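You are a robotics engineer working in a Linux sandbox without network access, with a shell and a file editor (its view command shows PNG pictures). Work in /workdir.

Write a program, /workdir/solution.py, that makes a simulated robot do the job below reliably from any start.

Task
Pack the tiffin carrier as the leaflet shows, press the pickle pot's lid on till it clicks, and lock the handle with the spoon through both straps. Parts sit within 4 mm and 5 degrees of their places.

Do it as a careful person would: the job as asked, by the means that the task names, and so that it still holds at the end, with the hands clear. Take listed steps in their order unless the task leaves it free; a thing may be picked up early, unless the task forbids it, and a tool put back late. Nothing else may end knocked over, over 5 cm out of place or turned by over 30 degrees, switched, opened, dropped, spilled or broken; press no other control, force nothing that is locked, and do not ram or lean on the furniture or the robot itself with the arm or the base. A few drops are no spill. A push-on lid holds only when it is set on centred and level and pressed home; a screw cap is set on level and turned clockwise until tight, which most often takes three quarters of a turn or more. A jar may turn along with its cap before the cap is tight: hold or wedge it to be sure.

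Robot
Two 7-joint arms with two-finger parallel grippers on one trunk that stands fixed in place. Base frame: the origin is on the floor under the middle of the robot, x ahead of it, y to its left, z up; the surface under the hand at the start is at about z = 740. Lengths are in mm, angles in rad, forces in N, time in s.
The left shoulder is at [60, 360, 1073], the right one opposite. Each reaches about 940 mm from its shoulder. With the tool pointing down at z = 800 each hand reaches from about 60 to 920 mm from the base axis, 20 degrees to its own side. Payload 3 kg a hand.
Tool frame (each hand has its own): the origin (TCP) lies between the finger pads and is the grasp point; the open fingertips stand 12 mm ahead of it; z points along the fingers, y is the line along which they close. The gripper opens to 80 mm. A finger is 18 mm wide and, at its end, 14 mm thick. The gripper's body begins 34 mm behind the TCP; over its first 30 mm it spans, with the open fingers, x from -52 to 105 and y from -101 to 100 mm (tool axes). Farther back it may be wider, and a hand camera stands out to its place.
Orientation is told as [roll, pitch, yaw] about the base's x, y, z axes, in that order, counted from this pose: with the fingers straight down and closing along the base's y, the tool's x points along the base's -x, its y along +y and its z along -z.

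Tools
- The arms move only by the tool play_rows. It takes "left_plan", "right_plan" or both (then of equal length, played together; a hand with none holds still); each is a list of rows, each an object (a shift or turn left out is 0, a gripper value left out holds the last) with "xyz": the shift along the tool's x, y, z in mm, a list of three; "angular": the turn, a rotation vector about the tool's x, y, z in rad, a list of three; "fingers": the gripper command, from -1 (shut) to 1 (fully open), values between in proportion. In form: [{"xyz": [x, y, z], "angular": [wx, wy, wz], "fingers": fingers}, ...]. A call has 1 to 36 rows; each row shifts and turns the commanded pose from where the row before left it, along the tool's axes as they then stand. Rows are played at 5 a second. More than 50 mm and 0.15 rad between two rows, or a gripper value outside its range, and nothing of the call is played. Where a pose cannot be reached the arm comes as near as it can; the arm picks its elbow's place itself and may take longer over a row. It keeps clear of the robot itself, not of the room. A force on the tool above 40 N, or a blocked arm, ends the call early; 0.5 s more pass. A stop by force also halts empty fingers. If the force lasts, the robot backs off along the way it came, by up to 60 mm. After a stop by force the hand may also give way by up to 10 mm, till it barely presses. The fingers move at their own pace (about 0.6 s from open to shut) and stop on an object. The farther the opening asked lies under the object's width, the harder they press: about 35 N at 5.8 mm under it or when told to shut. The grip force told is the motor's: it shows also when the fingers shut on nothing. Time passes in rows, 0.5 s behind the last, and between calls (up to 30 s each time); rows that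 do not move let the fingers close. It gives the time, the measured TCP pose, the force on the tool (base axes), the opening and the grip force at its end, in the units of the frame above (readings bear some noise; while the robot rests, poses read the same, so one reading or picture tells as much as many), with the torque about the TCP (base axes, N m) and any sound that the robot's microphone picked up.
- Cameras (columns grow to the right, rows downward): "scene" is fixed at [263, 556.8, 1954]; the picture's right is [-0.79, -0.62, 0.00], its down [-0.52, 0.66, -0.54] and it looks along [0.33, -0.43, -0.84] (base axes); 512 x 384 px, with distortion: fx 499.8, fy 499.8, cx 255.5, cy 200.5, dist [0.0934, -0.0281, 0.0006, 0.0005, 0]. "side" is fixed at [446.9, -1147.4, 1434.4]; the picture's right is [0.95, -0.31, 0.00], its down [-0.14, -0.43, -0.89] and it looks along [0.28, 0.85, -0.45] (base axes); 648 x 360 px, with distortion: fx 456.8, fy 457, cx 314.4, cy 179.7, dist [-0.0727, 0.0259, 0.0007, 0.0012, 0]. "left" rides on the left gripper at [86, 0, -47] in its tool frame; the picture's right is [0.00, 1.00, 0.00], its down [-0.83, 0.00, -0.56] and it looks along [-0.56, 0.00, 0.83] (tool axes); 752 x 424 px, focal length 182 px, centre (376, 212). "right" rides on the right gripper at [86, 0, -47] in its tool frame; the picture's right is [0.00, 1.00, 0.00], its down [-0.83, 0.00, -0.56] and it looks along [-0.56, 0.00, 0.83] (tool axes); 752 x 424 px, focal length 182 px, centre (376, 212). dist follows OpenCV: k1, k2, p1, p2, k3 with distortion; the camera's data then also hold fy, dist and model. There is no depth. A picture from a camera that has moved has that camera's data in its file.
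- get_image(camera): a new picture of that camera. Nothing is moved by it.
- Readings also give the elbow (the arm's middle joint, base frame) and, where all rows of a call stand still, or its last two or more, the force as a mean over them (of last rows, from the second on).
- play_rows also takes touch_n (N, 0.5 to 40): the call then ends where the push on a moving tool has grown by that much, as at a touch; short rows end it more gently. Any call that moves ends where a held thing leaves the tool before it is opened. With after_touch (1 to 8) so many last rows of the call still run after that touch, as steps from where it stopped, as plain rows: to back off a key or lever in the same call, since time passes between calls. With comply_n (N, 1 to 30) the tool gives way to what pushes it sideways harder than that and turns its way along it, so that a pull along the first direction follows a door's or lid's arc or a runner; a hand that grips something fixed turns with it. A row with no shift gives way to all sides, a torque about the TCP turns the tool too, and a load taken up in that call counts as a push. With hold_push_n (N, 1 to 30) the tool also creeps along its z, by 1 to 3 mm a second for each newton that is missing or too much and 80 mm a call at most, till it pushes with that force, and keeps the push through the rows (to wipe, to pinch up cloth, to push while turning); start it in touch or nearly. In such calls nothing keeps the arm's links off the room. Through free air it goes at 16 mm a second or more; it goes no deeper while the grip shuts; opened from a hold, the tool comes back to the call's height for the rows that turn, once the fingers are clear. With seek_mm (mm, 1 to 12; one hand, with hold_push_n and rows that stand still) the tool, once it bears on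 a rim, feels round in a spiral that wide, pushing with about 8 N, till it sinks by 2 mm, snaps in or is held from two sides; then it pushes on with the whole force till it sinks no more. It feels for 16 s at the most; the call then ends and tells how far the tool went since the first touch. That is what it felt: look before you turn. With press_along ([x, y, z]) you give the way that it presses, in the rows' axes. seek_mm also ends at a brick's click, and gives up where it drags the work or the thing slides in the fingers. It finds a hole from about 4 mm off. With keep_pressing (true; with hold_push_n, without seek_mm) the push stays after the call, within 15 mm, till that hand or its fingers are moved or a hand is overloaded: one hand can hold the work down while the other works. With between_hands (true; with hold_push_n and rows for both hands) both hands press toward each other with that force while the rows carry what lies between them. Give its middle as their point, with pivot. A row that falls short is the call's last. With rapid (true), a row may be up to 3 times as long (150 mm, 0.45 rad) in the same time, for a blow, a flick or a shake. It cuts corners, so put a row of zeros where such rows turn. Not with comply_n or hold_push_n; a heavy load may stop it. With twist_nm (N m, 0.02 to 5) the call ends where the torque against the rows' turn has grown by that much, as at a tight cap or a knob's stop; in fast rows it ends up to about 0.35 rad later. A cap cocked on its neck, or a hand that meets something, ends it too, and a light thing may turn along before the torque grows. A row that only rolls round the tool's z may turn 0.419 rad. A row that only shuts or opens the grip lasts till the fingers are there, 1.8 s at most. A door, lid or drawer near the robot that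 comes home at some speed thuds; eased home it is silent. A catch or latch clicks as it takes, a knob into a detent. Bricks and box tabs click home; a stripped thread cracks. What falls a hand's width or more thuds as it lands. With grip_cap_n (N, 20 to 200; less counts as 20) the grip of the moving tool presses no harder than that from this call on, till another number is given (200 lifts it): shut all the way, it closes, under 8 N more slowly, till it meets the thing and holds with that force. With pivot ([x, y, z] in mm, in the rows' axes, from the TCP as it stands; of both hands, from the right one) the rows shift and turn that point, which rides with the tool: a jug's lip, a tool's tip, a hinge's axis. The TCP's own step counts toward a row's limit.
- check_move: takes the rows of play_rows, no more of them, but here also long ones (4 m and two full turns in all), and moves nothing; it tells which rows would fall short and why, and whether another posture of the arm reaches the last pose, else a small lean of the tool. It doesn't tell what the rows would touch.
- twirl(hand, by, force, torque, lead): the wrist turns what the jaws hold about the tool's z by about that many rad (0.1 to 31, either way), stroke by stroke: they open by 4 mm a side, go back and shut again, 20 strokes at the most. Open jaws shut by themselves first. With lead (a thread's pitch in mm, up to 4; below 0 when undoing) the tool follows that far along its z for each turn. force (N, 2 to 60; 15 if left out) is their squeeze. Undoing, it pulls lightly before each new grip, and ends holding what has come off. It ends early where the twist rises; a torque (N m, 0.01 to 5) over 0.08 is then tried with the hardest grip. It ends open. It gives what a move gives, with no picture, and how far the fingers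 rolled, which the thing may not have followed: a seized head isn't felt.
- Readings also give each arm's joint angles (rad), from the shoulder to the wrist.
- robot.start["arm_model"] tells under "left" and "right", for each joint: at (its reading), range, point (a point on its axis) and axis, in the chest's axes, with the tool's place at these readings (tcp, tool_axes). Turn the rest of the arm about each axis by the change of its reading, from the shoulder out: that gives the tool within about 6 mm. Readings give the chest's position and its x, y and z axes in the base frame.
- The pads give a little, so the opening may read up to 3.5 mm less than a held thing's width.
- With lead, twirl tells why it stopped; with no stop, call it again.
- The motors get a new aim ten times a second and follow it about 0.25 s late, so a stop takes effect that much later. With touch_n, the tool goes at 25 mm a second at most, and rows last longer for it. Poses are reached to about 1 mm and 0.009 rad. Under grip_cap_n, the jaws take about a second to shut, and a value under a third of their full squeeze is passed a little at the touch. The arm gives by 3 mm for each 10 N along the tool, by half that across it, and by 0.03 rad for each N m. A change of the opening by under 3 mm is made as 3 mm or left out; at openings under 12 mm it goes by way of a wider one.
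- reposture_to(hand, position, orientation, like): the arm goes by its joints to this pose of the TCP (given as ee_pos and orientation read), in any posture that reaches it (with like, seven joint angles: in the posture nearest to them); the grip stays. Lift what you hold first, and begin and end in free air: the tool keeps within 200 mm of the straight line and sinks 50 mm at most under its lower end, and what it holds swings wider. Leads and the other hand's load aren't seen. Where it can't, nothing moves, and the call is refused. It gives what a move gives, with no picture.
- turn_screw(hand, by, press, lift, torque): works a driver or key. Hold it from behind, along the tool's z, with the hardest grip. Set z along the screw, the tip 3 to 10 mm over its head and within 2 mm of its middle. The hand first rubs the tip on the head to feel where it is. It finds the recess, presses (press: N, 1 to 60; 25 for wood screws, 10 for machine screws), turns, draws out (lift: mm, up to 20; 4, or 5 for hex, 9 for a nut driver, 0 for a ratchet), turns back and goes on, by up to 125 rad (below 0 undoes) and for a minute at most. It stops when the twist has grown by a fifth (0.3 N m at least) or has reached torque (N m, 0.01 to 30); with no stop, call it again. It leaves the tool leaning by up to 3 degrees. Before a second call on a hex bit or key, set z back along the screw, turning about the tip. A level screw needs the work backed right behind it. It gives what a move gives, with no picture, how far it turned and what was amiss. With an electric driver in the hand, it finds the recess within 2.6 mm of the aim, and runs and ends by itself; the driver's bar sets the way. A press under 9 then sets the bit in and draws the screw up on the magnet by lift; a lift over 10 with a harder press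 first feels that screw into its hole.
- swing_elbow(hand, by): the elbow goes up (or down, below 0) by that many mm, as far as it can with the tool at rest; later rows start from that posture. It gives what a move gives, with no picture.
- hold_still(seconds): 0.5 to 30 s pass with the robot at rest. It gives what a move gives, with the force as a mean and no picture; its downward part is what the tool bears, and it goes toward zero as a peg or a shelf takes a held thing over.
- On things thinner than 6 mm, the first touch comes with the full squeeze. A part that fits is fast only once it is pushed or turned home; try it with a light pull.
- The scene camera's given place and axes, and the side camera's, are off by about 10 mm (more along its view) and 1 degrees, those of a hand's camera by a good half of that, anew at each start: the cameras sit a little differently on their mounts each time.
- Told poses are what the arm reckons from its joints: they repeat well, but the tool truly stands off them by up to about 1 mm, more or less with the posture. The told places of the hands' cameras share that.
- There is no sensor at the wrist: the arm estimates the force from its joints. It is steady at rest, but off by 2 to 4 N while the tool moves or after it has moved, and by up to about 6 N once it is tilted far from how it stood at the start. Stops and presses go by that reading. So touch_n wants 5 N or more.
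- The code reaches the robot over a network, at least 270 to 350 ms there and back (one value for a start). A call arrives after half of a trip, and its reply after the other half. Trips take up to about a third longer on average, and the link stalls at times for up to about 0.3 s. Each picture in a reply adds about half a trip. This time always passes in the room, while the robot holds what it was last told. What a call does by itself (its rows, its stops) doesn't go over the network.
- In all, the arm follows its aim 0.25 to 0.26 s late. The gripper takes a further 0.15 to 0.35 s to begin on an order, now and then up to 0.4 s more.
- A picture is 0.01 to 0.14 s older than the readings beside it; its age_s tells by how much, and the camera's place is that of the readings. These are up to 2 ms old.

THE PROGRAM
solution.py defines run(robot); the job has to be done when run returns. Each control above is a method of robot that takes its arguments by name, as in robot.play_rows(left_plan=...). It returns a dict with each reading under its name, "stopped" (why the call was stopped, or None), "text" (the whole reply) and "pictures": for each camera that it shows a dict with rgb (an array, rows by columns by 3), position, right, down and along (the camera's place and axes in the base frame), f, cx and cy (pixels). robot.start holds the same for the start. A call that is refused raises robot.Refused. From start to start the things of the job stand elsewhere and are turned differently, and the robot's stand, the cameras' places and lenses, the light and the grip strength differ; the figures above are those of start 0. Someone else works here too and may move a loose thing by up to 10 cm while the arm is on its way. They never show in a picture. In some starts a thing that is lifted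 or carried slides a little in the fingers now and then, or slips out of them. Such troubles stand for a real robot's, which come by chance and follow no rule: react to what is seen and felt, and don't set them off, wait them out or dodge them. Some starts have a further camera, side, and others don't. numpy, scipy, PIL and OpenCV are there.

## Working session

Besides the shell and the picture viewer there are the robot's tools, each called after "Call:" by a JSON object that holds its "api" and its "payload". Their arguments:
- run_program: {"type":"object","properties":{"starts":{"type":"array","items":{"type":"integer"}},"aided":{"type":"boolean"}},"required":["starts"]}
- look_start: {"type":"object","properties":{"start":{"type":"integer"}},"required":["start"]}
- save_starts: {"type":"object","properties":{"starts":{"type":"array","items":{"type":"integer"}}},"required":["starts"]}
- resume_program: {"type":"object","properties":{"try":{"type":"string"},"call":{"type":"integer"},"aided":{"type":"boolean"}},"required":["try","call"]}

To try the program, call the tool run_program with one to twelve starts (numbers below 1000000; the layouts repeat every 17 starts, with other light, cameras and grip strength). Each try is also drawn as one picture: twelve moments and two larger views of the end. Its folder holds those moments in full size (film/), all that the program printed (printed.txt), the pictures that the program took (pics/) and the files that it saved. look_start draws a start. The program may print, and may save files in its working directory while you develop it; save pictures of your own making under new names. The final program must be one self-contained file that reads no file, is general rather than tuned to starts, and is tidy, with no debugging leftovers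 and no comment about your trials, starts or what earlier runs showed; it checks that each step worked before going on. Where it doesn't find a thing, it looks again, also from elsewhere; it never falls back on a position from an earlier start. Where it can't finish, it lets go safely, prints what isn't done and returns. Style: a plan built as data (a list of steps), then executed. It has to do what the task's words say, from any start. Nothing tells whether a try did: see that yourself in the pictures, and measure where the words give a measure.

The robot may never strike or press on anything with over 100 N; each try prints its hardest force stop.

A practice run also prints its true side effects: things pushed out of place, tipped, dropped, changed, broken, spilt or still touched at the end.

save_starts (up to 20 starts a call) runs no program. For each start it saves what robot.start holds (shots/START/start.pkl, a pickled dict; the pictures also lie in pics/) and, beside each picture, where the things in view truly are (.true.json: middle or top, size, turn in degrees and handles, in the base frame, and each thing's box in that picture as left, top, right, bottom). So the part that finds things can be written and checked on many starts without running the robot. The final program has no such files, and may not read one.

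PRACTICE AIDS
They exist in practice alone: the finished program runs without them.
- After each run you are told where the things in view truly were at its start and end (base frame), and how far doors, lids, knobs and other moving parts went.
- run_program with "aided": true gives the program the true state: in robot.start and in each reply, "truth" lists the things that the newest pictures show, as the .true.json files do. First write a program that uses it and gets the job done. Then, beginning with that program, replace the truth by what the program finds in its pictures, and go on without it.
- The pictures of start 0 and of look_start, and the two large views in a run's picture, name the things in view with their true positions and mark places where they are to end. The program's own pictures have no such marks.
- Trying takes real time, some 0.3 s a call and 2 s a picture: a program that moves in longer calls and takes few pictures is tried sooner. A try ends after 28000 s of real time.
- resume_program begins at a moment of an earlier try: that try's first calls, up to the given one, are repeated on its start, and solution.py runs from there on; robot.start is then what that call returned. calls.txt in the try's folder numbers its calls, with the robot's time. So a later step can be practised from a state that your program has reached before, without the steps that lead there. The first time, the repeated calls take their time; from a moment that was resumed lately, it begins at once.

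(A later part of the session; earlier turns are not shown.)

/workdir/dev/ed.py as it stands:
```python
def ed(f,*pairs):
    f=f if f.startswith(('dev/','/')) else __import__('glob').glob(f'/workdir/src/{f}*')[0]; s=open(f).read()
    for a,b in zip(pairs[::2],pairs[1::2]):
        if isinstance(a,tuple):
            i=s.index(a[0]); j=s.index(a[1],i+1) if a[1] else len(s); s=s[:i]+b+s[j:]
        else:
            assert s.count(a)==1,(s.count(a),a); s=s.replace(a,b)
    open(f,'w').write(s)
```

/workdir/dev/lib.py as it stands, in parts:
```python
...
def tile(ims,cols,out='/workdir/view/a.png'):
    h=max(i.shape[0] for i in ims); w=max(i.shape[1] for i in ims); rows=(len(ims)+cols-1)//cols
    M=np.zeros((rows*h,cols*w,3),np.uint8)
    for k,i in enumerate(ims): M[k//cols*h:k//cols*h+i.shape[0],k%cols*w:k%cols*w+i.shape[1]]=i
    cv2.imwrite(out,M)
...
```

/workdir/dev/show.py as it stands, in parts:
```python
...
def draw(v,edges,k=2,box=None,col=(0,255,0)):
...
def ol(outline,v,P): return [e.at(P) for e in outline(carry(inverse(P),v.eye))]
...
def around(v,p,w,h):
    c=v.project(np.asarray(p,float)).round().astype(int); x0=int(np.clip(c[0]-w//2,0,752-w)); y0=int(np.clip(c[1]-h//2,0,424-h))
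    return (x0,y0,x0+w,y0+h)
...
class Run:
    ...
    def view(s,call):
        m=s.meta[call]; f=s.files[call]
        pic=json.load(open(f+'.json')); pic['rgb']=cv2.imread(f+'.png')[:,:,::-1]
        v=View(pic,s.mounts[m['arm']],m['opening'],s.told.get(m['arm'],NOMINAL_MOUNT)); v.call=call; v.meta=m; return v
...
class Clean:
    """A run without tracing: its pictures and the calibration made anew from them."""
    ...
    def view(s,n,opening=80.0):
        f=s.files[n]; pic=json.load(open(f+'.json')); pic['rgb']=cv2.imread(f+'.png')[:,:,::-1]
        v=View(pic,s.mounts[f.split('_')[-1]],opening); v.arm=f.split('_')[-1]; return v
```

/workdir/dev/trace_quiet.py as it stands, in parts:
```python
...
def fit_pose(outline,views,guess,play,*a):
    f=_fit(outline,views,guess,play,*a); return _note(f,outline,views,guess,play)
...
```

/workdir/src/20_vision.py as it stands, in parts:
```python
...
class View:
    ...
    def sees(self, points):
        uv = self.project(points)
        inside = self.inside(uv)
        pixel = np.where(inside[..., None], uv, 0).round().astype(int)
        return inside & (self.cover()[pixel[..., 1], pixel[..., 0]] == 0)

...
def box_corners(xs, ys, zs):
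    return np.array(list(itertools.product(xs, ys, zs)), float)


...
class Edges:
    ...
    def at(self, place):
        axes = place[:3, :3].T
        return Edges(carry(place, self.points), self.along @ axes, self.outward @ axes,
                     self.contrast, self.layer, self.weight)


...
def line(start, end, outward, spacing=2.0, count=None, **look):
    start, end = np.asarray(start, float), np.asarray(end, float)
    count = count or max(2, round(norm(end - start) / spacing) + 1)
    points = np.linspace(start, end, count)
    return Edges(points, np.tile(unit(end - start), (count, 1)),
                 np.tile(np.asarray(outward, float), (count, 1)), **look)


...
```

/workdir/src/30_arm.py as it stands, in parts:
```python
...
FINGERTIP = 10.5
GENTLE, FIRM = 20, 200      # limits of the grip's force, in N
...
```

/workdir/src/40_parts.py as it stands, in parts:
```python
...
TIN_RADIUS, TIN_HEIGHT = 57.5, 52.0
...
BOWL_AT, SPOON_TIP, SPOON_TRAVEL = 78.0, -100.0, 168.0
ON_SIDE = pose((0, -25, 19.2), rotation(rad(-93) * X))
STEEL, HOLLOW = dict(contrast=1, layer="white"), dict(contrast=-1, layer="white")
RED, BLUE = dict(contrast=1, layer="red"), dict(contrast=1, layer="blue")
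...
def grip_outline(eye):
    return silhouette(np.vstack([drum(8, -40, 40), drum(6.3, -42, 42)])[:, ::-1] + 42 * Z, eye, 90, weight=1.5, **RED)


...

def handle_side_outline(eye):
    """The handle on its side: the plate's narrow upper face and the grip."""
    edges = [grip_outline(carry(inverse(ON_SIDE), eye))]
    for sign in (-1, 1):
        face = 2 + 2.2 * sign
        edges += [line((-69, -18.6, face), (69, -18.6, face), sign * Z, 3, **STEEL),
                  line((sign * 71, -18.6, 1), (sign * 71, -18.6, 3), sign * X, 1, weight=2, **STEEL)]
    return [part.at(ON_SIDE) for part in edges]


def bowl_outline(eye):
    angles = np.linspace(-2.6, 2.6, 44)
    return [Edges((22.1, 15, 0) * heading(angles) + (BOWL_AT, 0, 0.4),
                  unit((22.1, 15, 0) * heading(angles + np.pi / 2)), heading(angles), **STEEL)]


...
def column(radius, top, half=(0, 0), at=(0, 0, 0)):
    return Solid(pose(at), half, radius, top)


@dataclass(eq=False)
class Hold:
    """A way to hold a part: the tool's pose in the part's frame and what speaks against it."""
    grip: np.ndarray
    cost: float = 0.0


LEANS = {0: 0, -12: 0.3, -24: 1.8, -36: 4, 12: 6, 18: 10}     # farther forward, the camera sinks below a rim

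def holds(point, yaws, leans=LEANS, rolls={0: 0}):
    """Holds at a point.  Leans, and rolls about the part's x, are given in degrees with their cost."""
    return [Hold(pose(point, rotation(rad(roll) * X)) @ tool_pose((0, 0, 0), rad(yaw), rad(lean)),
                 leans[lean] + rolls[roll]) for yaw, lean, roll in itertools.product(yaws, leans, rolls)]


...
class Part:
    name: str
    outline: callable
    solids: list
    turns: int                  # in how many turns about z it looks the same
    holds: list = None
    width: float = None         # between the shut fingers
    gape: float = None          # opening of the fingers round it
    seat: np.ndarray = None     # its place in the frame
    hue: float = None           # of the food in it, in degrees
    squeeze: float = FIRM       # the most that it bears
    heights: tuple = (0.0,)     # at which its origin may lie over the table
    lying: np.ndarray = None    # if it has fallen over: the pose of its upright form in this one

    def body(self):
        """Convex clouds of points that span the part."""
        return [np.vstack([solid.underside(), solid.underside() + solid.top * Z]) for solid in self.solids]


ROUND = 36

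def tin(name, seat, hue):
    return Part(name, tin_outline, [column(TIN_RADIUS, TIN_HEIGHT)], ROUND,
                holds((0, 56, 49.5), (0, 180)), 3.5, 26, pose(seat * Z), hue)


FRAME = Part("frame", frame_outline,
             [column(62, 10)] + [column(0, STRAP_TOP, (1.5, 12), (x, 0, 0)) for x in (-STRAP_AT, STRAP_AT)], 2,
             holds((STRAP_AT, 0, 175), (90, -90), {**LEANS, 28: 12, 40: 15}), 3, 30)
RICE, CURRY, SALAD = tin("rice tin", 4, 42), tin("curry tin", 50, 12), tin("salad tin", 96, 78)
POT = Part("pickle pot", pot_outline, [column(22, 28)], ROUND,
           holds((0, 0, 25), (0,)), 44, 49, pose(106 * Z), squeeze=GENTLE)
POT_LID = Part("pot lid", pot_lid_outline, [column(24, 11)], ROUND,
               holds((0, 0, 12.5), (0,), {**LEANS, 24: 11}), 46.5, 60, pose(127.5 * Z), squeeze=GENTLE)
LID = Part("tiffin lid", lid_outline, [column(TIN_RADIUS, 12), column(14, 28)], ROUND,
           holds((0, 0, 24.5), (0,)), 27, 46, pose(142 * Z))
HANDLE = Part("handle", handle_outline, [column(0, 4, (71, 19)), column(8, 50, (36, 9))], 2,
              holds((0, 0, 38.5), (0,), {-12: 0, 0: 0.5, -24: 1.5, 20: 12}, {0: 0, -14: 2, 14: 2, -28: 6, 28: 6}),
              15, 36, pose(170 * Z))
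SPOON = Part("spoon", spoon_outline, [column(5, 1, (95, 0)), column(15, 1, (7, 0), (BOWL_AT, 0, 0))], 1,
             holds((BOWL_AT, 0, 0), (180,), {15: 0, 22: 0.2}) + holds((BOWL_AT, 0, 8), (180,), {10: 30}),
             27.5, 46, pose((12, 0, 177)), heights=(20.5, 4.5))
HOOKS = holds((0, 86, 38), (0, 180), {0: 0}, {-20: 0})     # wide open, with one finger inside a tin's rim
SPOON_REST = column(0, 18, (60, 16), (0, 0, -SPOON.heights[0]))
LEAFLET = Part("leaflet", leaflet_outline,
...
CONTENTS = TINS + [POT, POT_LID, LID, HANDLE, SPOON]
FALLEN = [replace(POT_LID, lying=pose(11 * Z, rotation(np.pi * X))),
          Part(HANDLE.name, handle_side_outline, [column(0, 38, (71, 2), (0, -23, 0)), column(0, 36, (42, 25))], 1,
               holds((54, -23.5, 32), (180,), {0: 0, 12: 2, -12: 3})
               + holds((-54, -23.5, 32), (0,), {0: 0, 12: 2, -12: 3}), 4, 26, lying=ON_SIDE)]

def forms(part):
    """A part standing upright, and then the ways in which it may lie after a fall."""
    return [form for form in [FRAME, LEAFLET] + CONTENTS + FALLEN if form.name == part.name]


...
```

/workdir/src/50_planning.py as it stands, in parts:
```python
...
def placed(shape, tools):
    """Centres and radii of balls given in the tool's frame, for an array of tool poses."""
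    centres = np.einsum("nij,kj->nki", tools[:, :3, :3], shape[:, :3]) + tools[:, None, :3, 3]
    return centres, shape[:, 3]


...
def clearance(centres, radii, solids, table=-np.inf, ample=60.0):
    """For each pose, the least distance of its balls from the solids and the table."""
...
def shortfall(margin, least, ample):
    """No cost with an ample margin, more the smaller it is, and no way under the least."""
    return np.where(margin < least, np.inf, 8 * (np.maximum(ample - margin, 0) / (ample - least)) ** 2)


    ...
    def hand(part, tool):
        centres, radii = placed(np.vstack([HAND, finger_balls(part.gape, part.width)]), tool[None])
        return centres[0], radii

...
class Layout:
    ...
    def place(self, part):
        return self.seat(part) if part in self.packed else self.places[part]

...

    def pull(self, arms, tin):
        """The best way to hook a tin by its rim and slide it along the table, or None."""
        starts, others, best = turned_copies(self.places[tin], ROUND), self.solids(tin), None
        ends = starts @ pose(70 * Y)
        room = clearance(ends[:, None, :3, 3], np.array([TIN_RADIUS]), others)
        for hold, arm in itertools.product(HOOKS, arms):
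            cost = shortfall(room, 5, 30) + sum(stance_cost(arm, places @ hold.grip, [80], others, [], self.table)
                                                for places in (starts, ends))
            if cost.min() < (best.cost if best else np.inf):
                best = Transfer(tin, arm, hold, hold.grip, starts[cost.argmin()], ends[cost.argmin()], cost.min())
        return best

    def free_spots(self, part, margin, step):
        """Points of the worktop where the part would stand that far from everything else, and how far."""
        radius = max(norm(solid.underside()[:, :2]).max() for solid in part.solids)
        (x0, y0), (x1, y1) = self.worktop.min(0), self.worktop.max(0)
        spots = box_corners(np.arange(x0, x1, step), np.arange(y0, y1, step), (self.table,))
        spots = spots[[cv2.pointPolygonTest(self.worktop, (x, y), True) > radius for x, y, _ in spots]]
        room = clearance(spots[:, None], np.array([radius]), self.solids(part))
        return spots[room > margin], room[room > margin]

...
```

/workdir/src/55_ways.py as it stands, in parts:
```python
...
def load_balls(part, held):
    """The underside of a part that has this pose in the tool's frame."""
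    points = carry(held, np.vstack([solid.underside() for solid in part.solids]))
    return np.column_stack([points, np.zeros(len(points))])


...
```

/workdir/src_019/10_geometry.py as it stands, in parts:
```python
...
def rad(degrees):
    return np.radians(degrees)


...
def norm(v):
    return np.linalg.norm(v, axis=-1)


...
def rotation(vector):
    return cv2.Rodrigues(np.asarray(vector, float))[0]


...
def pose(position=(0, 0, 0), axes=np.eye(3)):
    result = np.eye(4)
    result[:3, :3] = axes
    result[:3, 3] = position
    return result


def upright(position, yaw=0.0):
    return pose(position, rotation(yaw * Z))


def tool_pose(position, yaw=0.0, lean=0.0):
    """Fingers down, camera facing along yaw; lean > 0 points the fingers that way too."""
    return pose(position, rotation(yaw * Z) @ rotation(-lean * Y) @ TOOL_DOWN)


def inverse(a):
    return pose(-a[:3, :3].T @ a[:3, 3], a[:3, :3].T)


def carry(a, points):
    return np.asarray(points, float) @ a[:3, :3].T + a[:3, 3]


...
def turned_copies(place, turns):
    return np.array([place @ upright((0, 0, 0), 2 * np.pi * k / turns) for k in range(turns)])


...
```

View /workdir/runs/051_start300011/film.png

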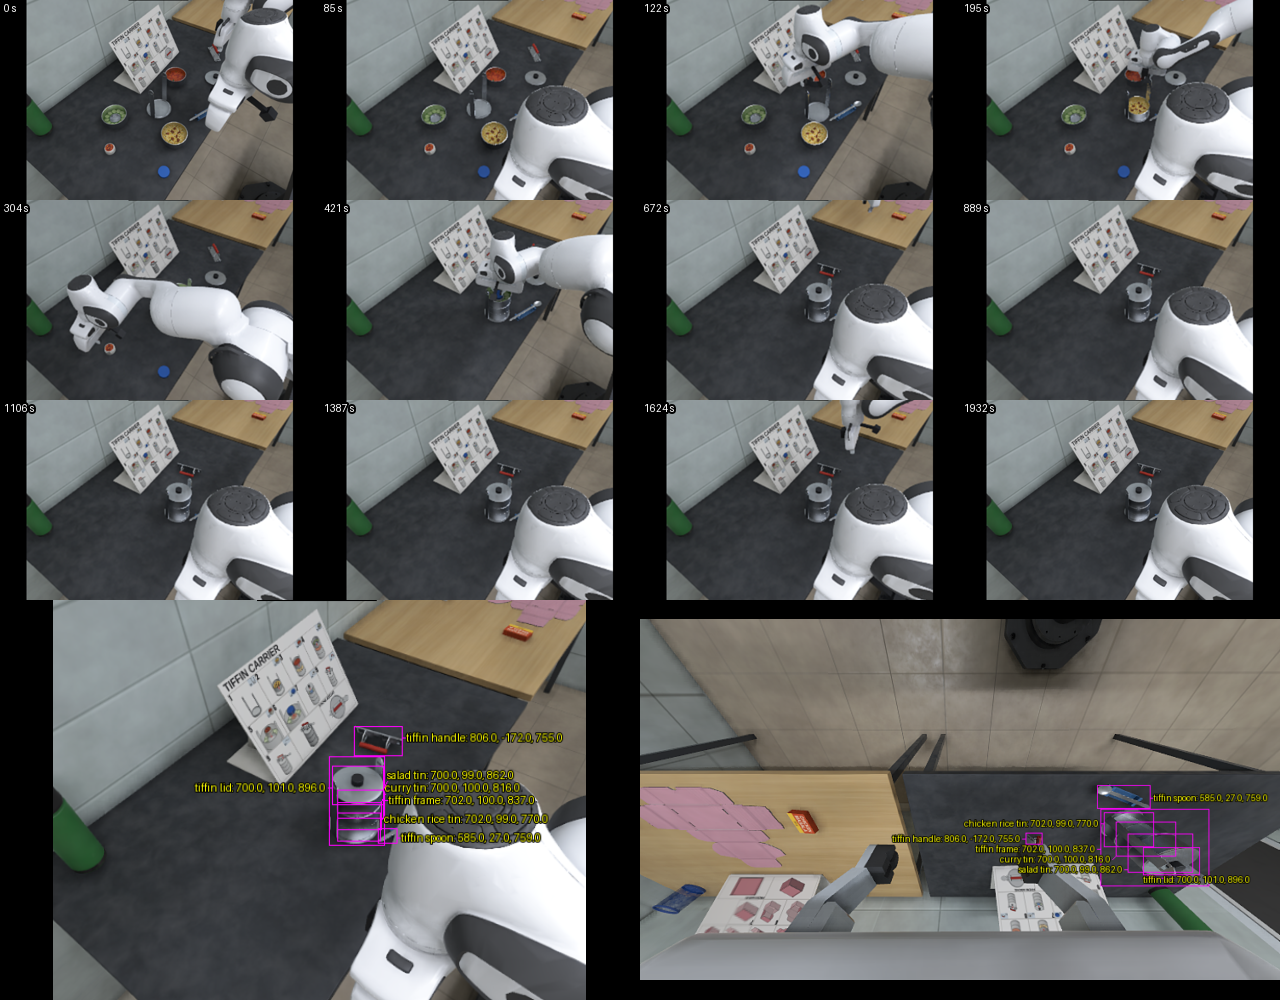

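View /workdir/runs/051_start300008/film.png

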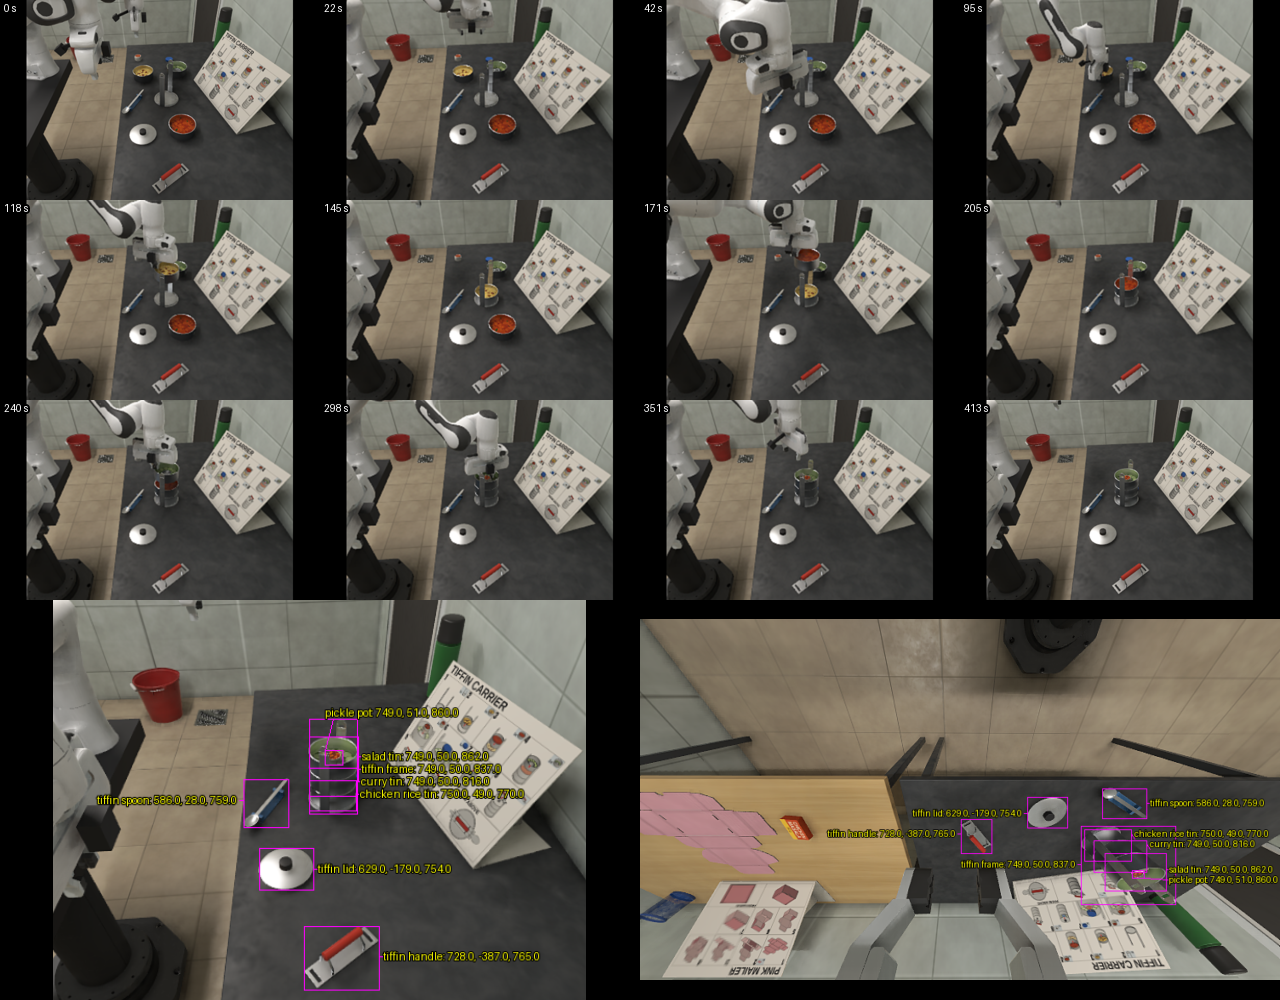

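```bash
cd /workdir && cat > dev/t1.py <<'EOF'
exec(open('dev/show.py').read())
r=Clean('051_start300011'); ims=[]
p=np.array([806,-172,755.])
ns=[n for n in r.files if n>330]
vs=[(n,r.view(n)) for n in ns[:30]]
vs=[(n,v) for n,v in vs if v.sees(p)]
vs.sort(key=lambda a:norm(a[1].eye-p))
for n,v in vs[:6]:
    print(n,v.eye,norm(v.eye-p))
    ims.append(draw(v,[],4,around(v,p,110,80)))
r=Clean('051_start300008'); p=np.array([797,128,746.])
for n in (228,230,232):
    v=r.view(n); ims.append(draw(v,[],2,around(v,p,220,160)))
tile(ims,3)
EOF
python3 dev/t1.py
```

```text
411 [ 777.712 -319.286 1043.266] 324.94754665629495
354 [ 732.587 -304.559 1042.572] 325.05206878755587
407 [ 687.679 -193.24  1063.295] 330.90286454649373
409 [ 707.353  -40.385 1043.182] 331.8173377396133
350 [ 680.191 -169.375 1062.991] 332.70602960571324
352 [ 651.521  -26.926 1042.877] 357.4674030031024
```

View /workdir/view/a.png

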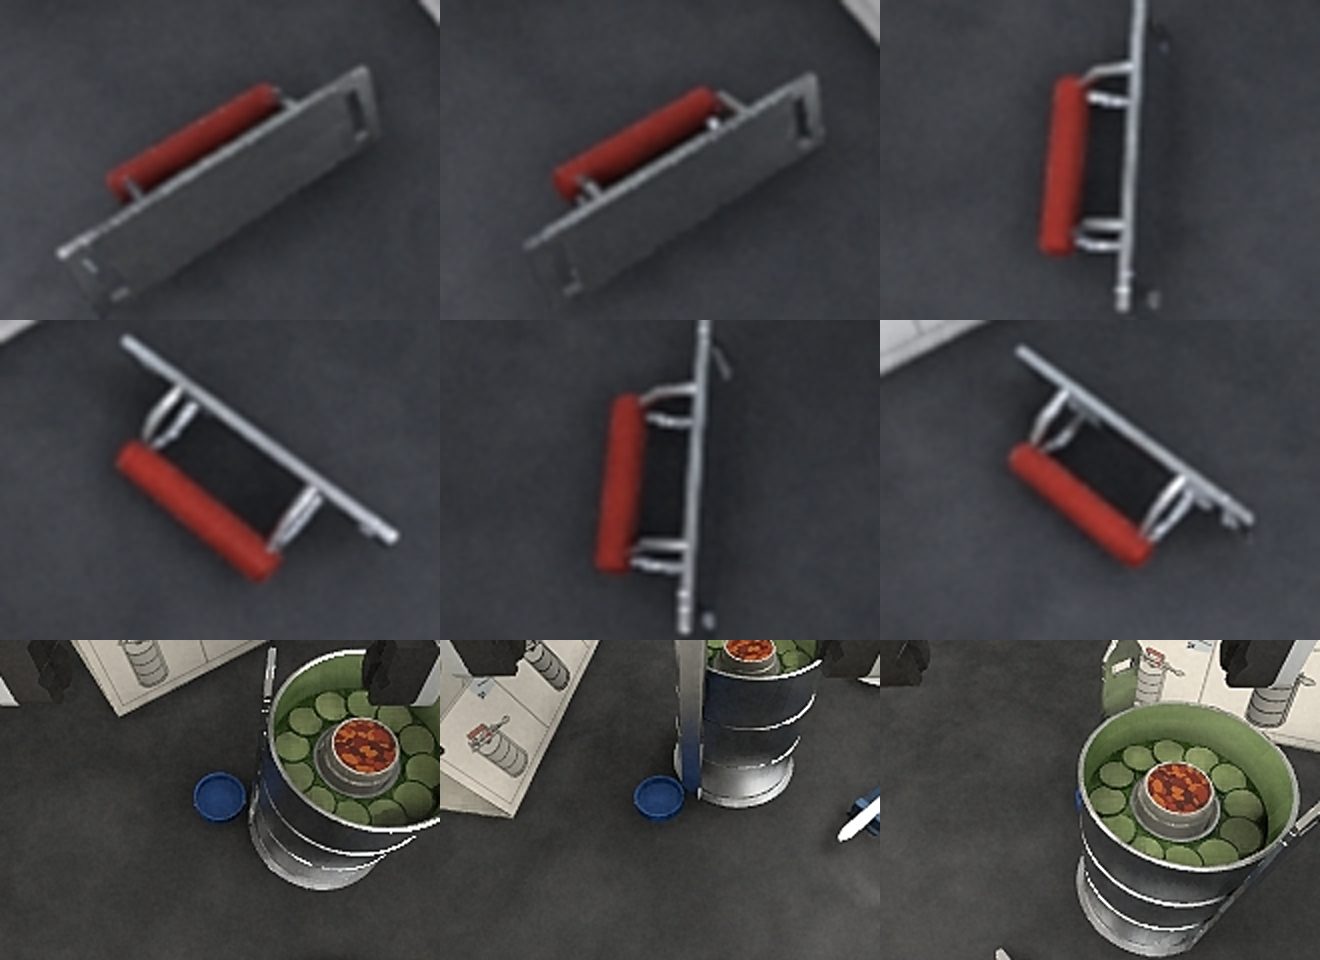

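```bash
cd /workdir && ls runs | cut -c1-3 | uniq -c | tr '\n' ';' ; echo; for d in runs/0{2,3,4,5}*; do [ -f $d/printed.txt ] && grep -h "left the tool\|not in the fingers" $d/printed.txt | sed -E "s/Trying to ([^:]*):.*(row [0-9]+|not in the fingers).*/\1|\2/" | sed "s#^#$(basename $d) #"; done > /tmp/slips.txt; wc -l /tmp/slips.txt; cut -d' ' -f2- /tmp/slips.txt | cut -d'|' -f1 | sort | uniq -c | sort -rn; ls -d runs/0{2,3,4,5}* | wc -l; cut -d' ' -f1 /tmp/slips.txt | sort -u | wc -l; grep -v "tin\b.*tin\|rice\|frame" /tmp/slips.txt | cut -c1-110
```

```text
      1 002;      1 003;      1 004;      1 005;      4 006;      1 007;      1 008;      1 009;      1 010;      1 011;      1 012;      1 013;      8 014;      1 015;      3 016;      1 017;      8 018;     12 019;     12 020;      1 021;      1 022;      1 023;      1 024;      1 025;      1 026;     12 027;      1 028;      1 029;      1 030;     12 031;      1 032;     12 033;      1 034;      1 035;      1 036;     12 037;      1 038;     12 039;      1 040;     12 041;      2 045;      2 046;      4 047;     12 048;      1 049;      1 050;     12 051;
57 /tmp/slips.txt
     12 lay the tiffin lid on the salad tin
      8 lay the pot's lid on the pot
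      7 set the rice tin in the frame
      7 set the pickle pot in the salad tin
      7 set the curry tin on the rice tin
      5 slip the handle over both straps
      5 set the salad tin on the curry tin
      2 stand the frame where both hands reach it
      2 lock the handle with the spoon through both straps
      2 lock the handle with the spoon
133
37
020_start15 set the pickle pot in the salad tin|row 7
020_start15 lay the tiffin lid on the salad tin|row 7
020_start17 set the pickle pot in the salad tin|row 6
020_start23 set the pickle pot in the salad tin|row 8
020_start24 lay the pot's lid on the pot|row 19
020_start24 lay the pot's lid on the pot|not in the fingers
020_start27 lay the tiffin lid on the salad tin|row 8
020_start29 lay the tiffin lid on the salad tin|row 4
020_start8 lock the handle with the spoon|row 4
021_start24 lay the pot's lid on the pot|row 15
025_start21 lock the handle with the spoon|not in the fingers
027_start30 lay the tiffin lid on the salad tin|row 6
027_start33 lay the tiffin lid on the salad tin|row 5
027_start33 lay the tiffin lid on the salad tin|not in the fingers
027_start34 lay the tiffin lid on the salad tin|row 5
027_start41 lay the tiffin lid on the salad tin|row 10
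031_start42 lay the tiffin lid on the salad tin|row 5
031_start42 lay the tiffin lid on the salad tin|row 9
031_start44 slip the handle over both straps|row 12
031_start45 set the pickle pot in the salad tin|not in the fingers
031_start53 set the pickle pot in the salad tin|row 5
031_start53 lay the pot's lid on the pot|row 8
037_start65 lock the handle with the spoon through both straps|row 5
037_start71 set the pickle pot in the salad tin|row 9
039_start75 set the pickle pot in the salad tin|row 9
039_start75 slip the handle over both straps|not in the fingers
047_start500028 lay the pot's lid on the pot|row 14
048_start200005 lay the tiffin lid on the salad tin|row 28
048_start200006 slip the handle over both straps|row 23
048_start200010 slip the handle over both straps|row 16
048_start200011 lay the tiffin lid on the salad tin|row 7
048_start200012 lock the handle with the spoon through both straps|row 7
049_start200012 lay the pot's lid on the pot|row 10
051_start300007 lay the pot's lid on the pot|row 14
051_start300008 lay the pot's lid on the pot|row 20
051_start300011 slip the handle over both straps|row 14
```

```bash
cd /workdir && cat > dev/t2.py <<'EOF'
exec(open('dev/show.py').read())
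r=Clean('051_start300011'); ims=[]
p=np.array([806,-172,755.])
ns=[n for n in r.files if n>330]
vs=[(n,r.view(n)) for n in ns]
vs=[(n,v) for n,v in vs if v.sees(p)]
vs.sort(key=lambda a:norm(a[1].eye-p))
print([(n,int(norm(v.eye-p))) for n,v in vs[:14]])
vs=[v for n,v in vs if n in(411,354,407,409,350,352)]
def side(eye):
    edges = [grip_outline(eye)]
    for sign in (-1, 1):
        face = 2 + 2.2 * sign
        edges += [line((-69, -18.6, face), (69, -18.6, face), sign * Z, 3, **STEEL),
                  line((sign * 71, -18.6, 1), (sign * 71, -18.6, 3), sign * X, 1, weight=2, **STEEL)]
    return edges
best=None
for yaw in(-170,10):
  for roll in (-95,-105,-115):
    P=upright(p,rad(yaw))@pose(axes=rotation(rad(roll)*X))@pose(-25*Z)
    f=fit_pose(side,vs,P,(5,5,5,.2,.05,.05),(8,5,3,1.5,1.5))
    print(yaw,roll,f.share,f.count,f.place[:3,3],np.degrees(Rotation.from_matrix(f.place[:3,:3]).as_euler('xyz')))
    if not best or f.share>best.share: best=f
for v in vs: ims.append(draw(v,ol(side,v,best.place),4,around(v,p,110,80)))
tile(ims,3)
print(carry(best.place,[(0,19,0),(0,19,4),(0,0,42),(0,-19,2)]))
EOF
python3 dev/t2.py
```

```text
[(795, 228), (484, 322), (574, 323), (860, 323), (930, 323), (703, 323), (557, 324), (647, 324), (792, 324), (775, 324), (501, 324), (411, 324), (354, 325), (428, 325)]
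-170 -95 0.09820193637621023 142 [ 802.794 -152.306  746.375] [ -99.204   -0.587 -169.98 ]
-170 -105 0.07123098201936376 103 [ 802.198 -150.289  752.62 ] [-113.558    2.218 -172.187]
-170 -115 0.07538035961272475 109 [ 802.188 -149.237  756.28 ] [-121.48    -0.567 -170.498]
10 -95 0.9066390041493776 1045 [ 808.68  -194.917  766.289] [-115.111   -0.023   10.215]
10 -105 0.9083679114799447 1047 [ 808.675 -194.918  766.302] [-115.132   -0.019   10.214]
10 -115 0.9073305670816044 1046 [ 808.668 -194.916  766.311] [-115.132   -0.018   10.213]
[[ 810.111 -202.859  749.1  ]
 [ 809.47  -199.295  747.401]
 [ 801.938 -157.496  748.464]
 [ 806.918 -185.196  782.653]]
```

View /workdir/view/a.png

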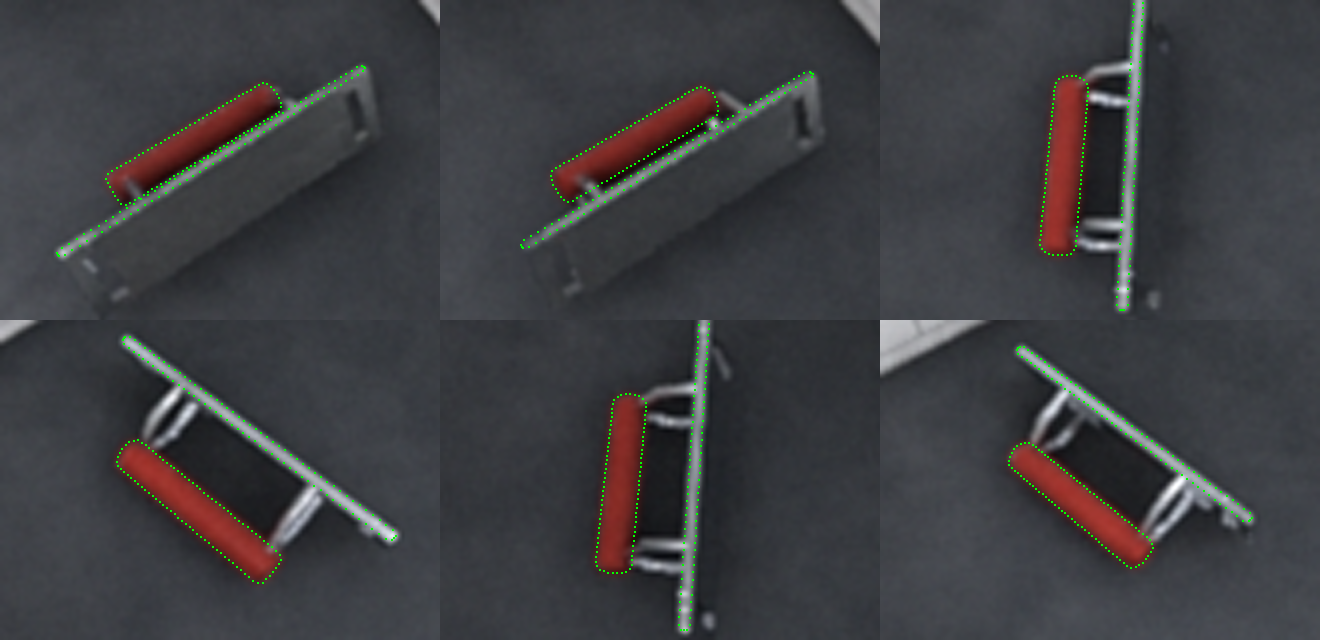

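```bash
cd /workdir && python3 - <<'EOF'
exec(open('dev/ed.py').read())
ed('40',
'''ON_SIDE = pose((0, -25, 19.2), rotation(rad(-93) * X))
''','',
('def handle_side_outline(eye):','def bowl_outline(eye):'),
'''def handle_side_outline(eye):
    """What shows of the handle when it lies on its side: the plate's narrow upper face and the grip."""
    edges = [grip_outline(eye)]
    for sign in (-1, 1):
        face = 2 + 2.2 * sign
        edges += [line((-69, -18.6, face), (69, -18.6, face), sign * Z, 3, **STEEL),
                  line((sign * 71, -18.6, 1), (sign * 71, -18.6, 3), sign * X, 1, weight=2, **STEEL)]
    return edges


''',
'''LEANS = {0: 0,''','''@dataclass(eq=False)
class Pull(Hold):
    """A way to slide a part with one finger of the open hand."""
    way: np.ndarray = None      # in the part's frame
    sink: float = 0.0           # how far the fingertip may first sink, to bear on the part


LEANS = {0: 0,''',
'''@dataclass(eq=False)
class Part:''','''def pulls(point, way, sink=20.0):
    """Pulls that begin with one fingertip just over a point and the other one higher."""
    fingers = [pose(axes=rotation(side * rad(8) * X)) @ pose((0, -side * 47, -FINGERTIP)) for side in (-1, 1)]
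    return [Pull(tool_pose(point + 9 * Z, rad(yaw), rad(lean)) @ finger, abs(lean) / 12, way, sink)
            for yaw, lean, finger in itertools.product(range(0, 360, 30), (0, -12, 12, -24, 24), fingers)]


@dataclass(eq=False)
class Part:''',
'''    lying: np.ndarray = None    # if''','''    pulls: list = ()
    lying: np.ndarray = None    # if''',
('def tin(name, seat, hue):','FRAME = Part('),
'''def tin(name, seat, hue):
    """A tin is held by its rim, and pulled with one finger inside the rim."""
    hooks = [Pull(hold.grip, way=Y) for hold in holds((0, 86, 38), (0, 180), {0: 0}, {-20: 0})]
    return Part(name, tin_outline, [column(TIN_RADIUS, TIN_HEIGHT)], ROUND,
                holds((0, 56, 49.5), (0, 180)), 3.5, 26, pose(seat * Z), hue, pulls=hooks)


def handle_on_side(roll, height):
    """The handle, rolled over by so many degrees.  It is then held by either end of its plate."""
    lying = pose((0, -25, height), rotation(rad(-roll) * X))
    _, ys, zs = carry(lying, box_corners((0,), (-19, 19), (0, 4))).T
    solids = [column(0, zs.max(), (71, np.ptp(ys) / 2), (0, ys.mean(), 0)), column(0, 36, (42, 25))]
    ends = [hold for x, yaw in ((54, 180), (-54, 0))
            for hold in holds(carry(lying, (x, -13, 2)), (yaw,), {0: 0, 12: 2, -12: 3}, {90 - roll: 0})]
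    slides = [pull for sign in (-1, 1) for pull in pulls(carry(lying, (sign * 50, -19, 2)), sign * X)]

    def outline(eye):
        return [edges.at(lying) for edges in handle_side_outline(carry(inverse(lying), eye))]

    return Part(HANDLE.name, outline, solids, 1, ends, 4, 26, pulls=slides, lying=lying)


''',
'''44, 49, pose(106 * Z), squeeze=GENTLE)''','''44, 49, pose(106 * Z), squeeze=GENTLE, pulls=pulls((0, -37, 0), Y, sink=0))''',
'''46.5, 60, pose(127.5 * Z), squeeze=GENTLE)''','''46.5, 60, pose(127.5 * Z), squeeze=GENTLE,
               pulls=pulls((0, 5, 11), Y))''',
'''27, 46, pose(142 * Z))''','''27, 46, pose(142 * Z), pulls=pulls((0, 42, 12), Y))''',
'''15, 36, pose(170 * Z))''','''15, 36, pose(170 * Z), pulls=pulls((60, 0, 4), X))''',
'''heights=(20.5, 4.5))
HOOKS = holds((0, 86, 38), (0, 180), {0: 0}, {-20: 0})     # wide open, with one finger inside a tin's rim
''','''heights=(20.5, 4.5),
             pulls=pulls((BOWL_AT, 0, 1), X) + pulls((-80, 0, 1), -X))
''',
('FALLEN = [replace','\n\ndef forms(part)'),
'''FALLEN = [replace(POT_LID, lying=pose(11 * Z, rotation(np.pi * X))),
          handle_on_side(93, 19.2), handle_on_side(115, 26.0)]
''')
ed('50',
('    def pull(self, arms, tin):','    def free_spots('),
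'''    def depth_on_worktop(self, points):
        return np.array([cv2.pointPolygonTest(self.worktop, (x, y), True) for x, y, _ in points])

    def slide_cost(self, part, starts, ends):
        """What speaks against sliding a part from each of these poses to its end: things in the way, little room."""
        room = [clearance(*placed(load_balls(part), starts + share * (ends - starts)), self.solids(part))
                for share in (0, 1 / 3, 2 / 3, 1)]
        blocked = np.min(room[1:], 0) < np.minimum(room[0], 5) - 1
        outside = np.maximum(30 - self.depth_on_worktop(ends[:, :3, 3]), 0)
        return np.where(blocked, np.inf, 2 * shortfall(room[-1], 3, 60) + outside / 4)

    def pull(self, arms, part):
        """The best way to slide a part along the table to where it is easier to take, or None."""
        starts, others, best = turned_copies(self.places[part], part.turns), self.solids(part), None
        for way, group in itertools.groupby(part.pulls, lambda pull: tuple(pull.way)):
            ends = starts + 70 * np.array([pose(axes=np.zeros((3, 3)))])
''')
EOF
grep -n "load_balls\|pointPolygonTest" src/*.py
```

```text
src/50_planning.py:225:        return np.array([cv2.pointPolygonTest(self.worktop, (x, y), True) for x, y, _ in points])
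src/50_planning.py:229:        room = [clearance(*placed(load_balls(part), starts + share * (ends - starts)), self.solids(part))
src/50_planning.py:245:        spots = spots[[cv2.pointPolygonTest(self.worktop, (x, y), True) > radius for x, y, _ in spots]]
src/55_ways.py:3:def load_balls(part, held):
src/55_ways.py:70:            if cv2.pointPolygonTest(layout.worktop, tuple(middles[:2]), True) < 30:
src/60_packer.py:35:            poses = way(arm, target, self.layout, [part], load_balls(part, held) if arm is self.load.arm else NOTHING)
```

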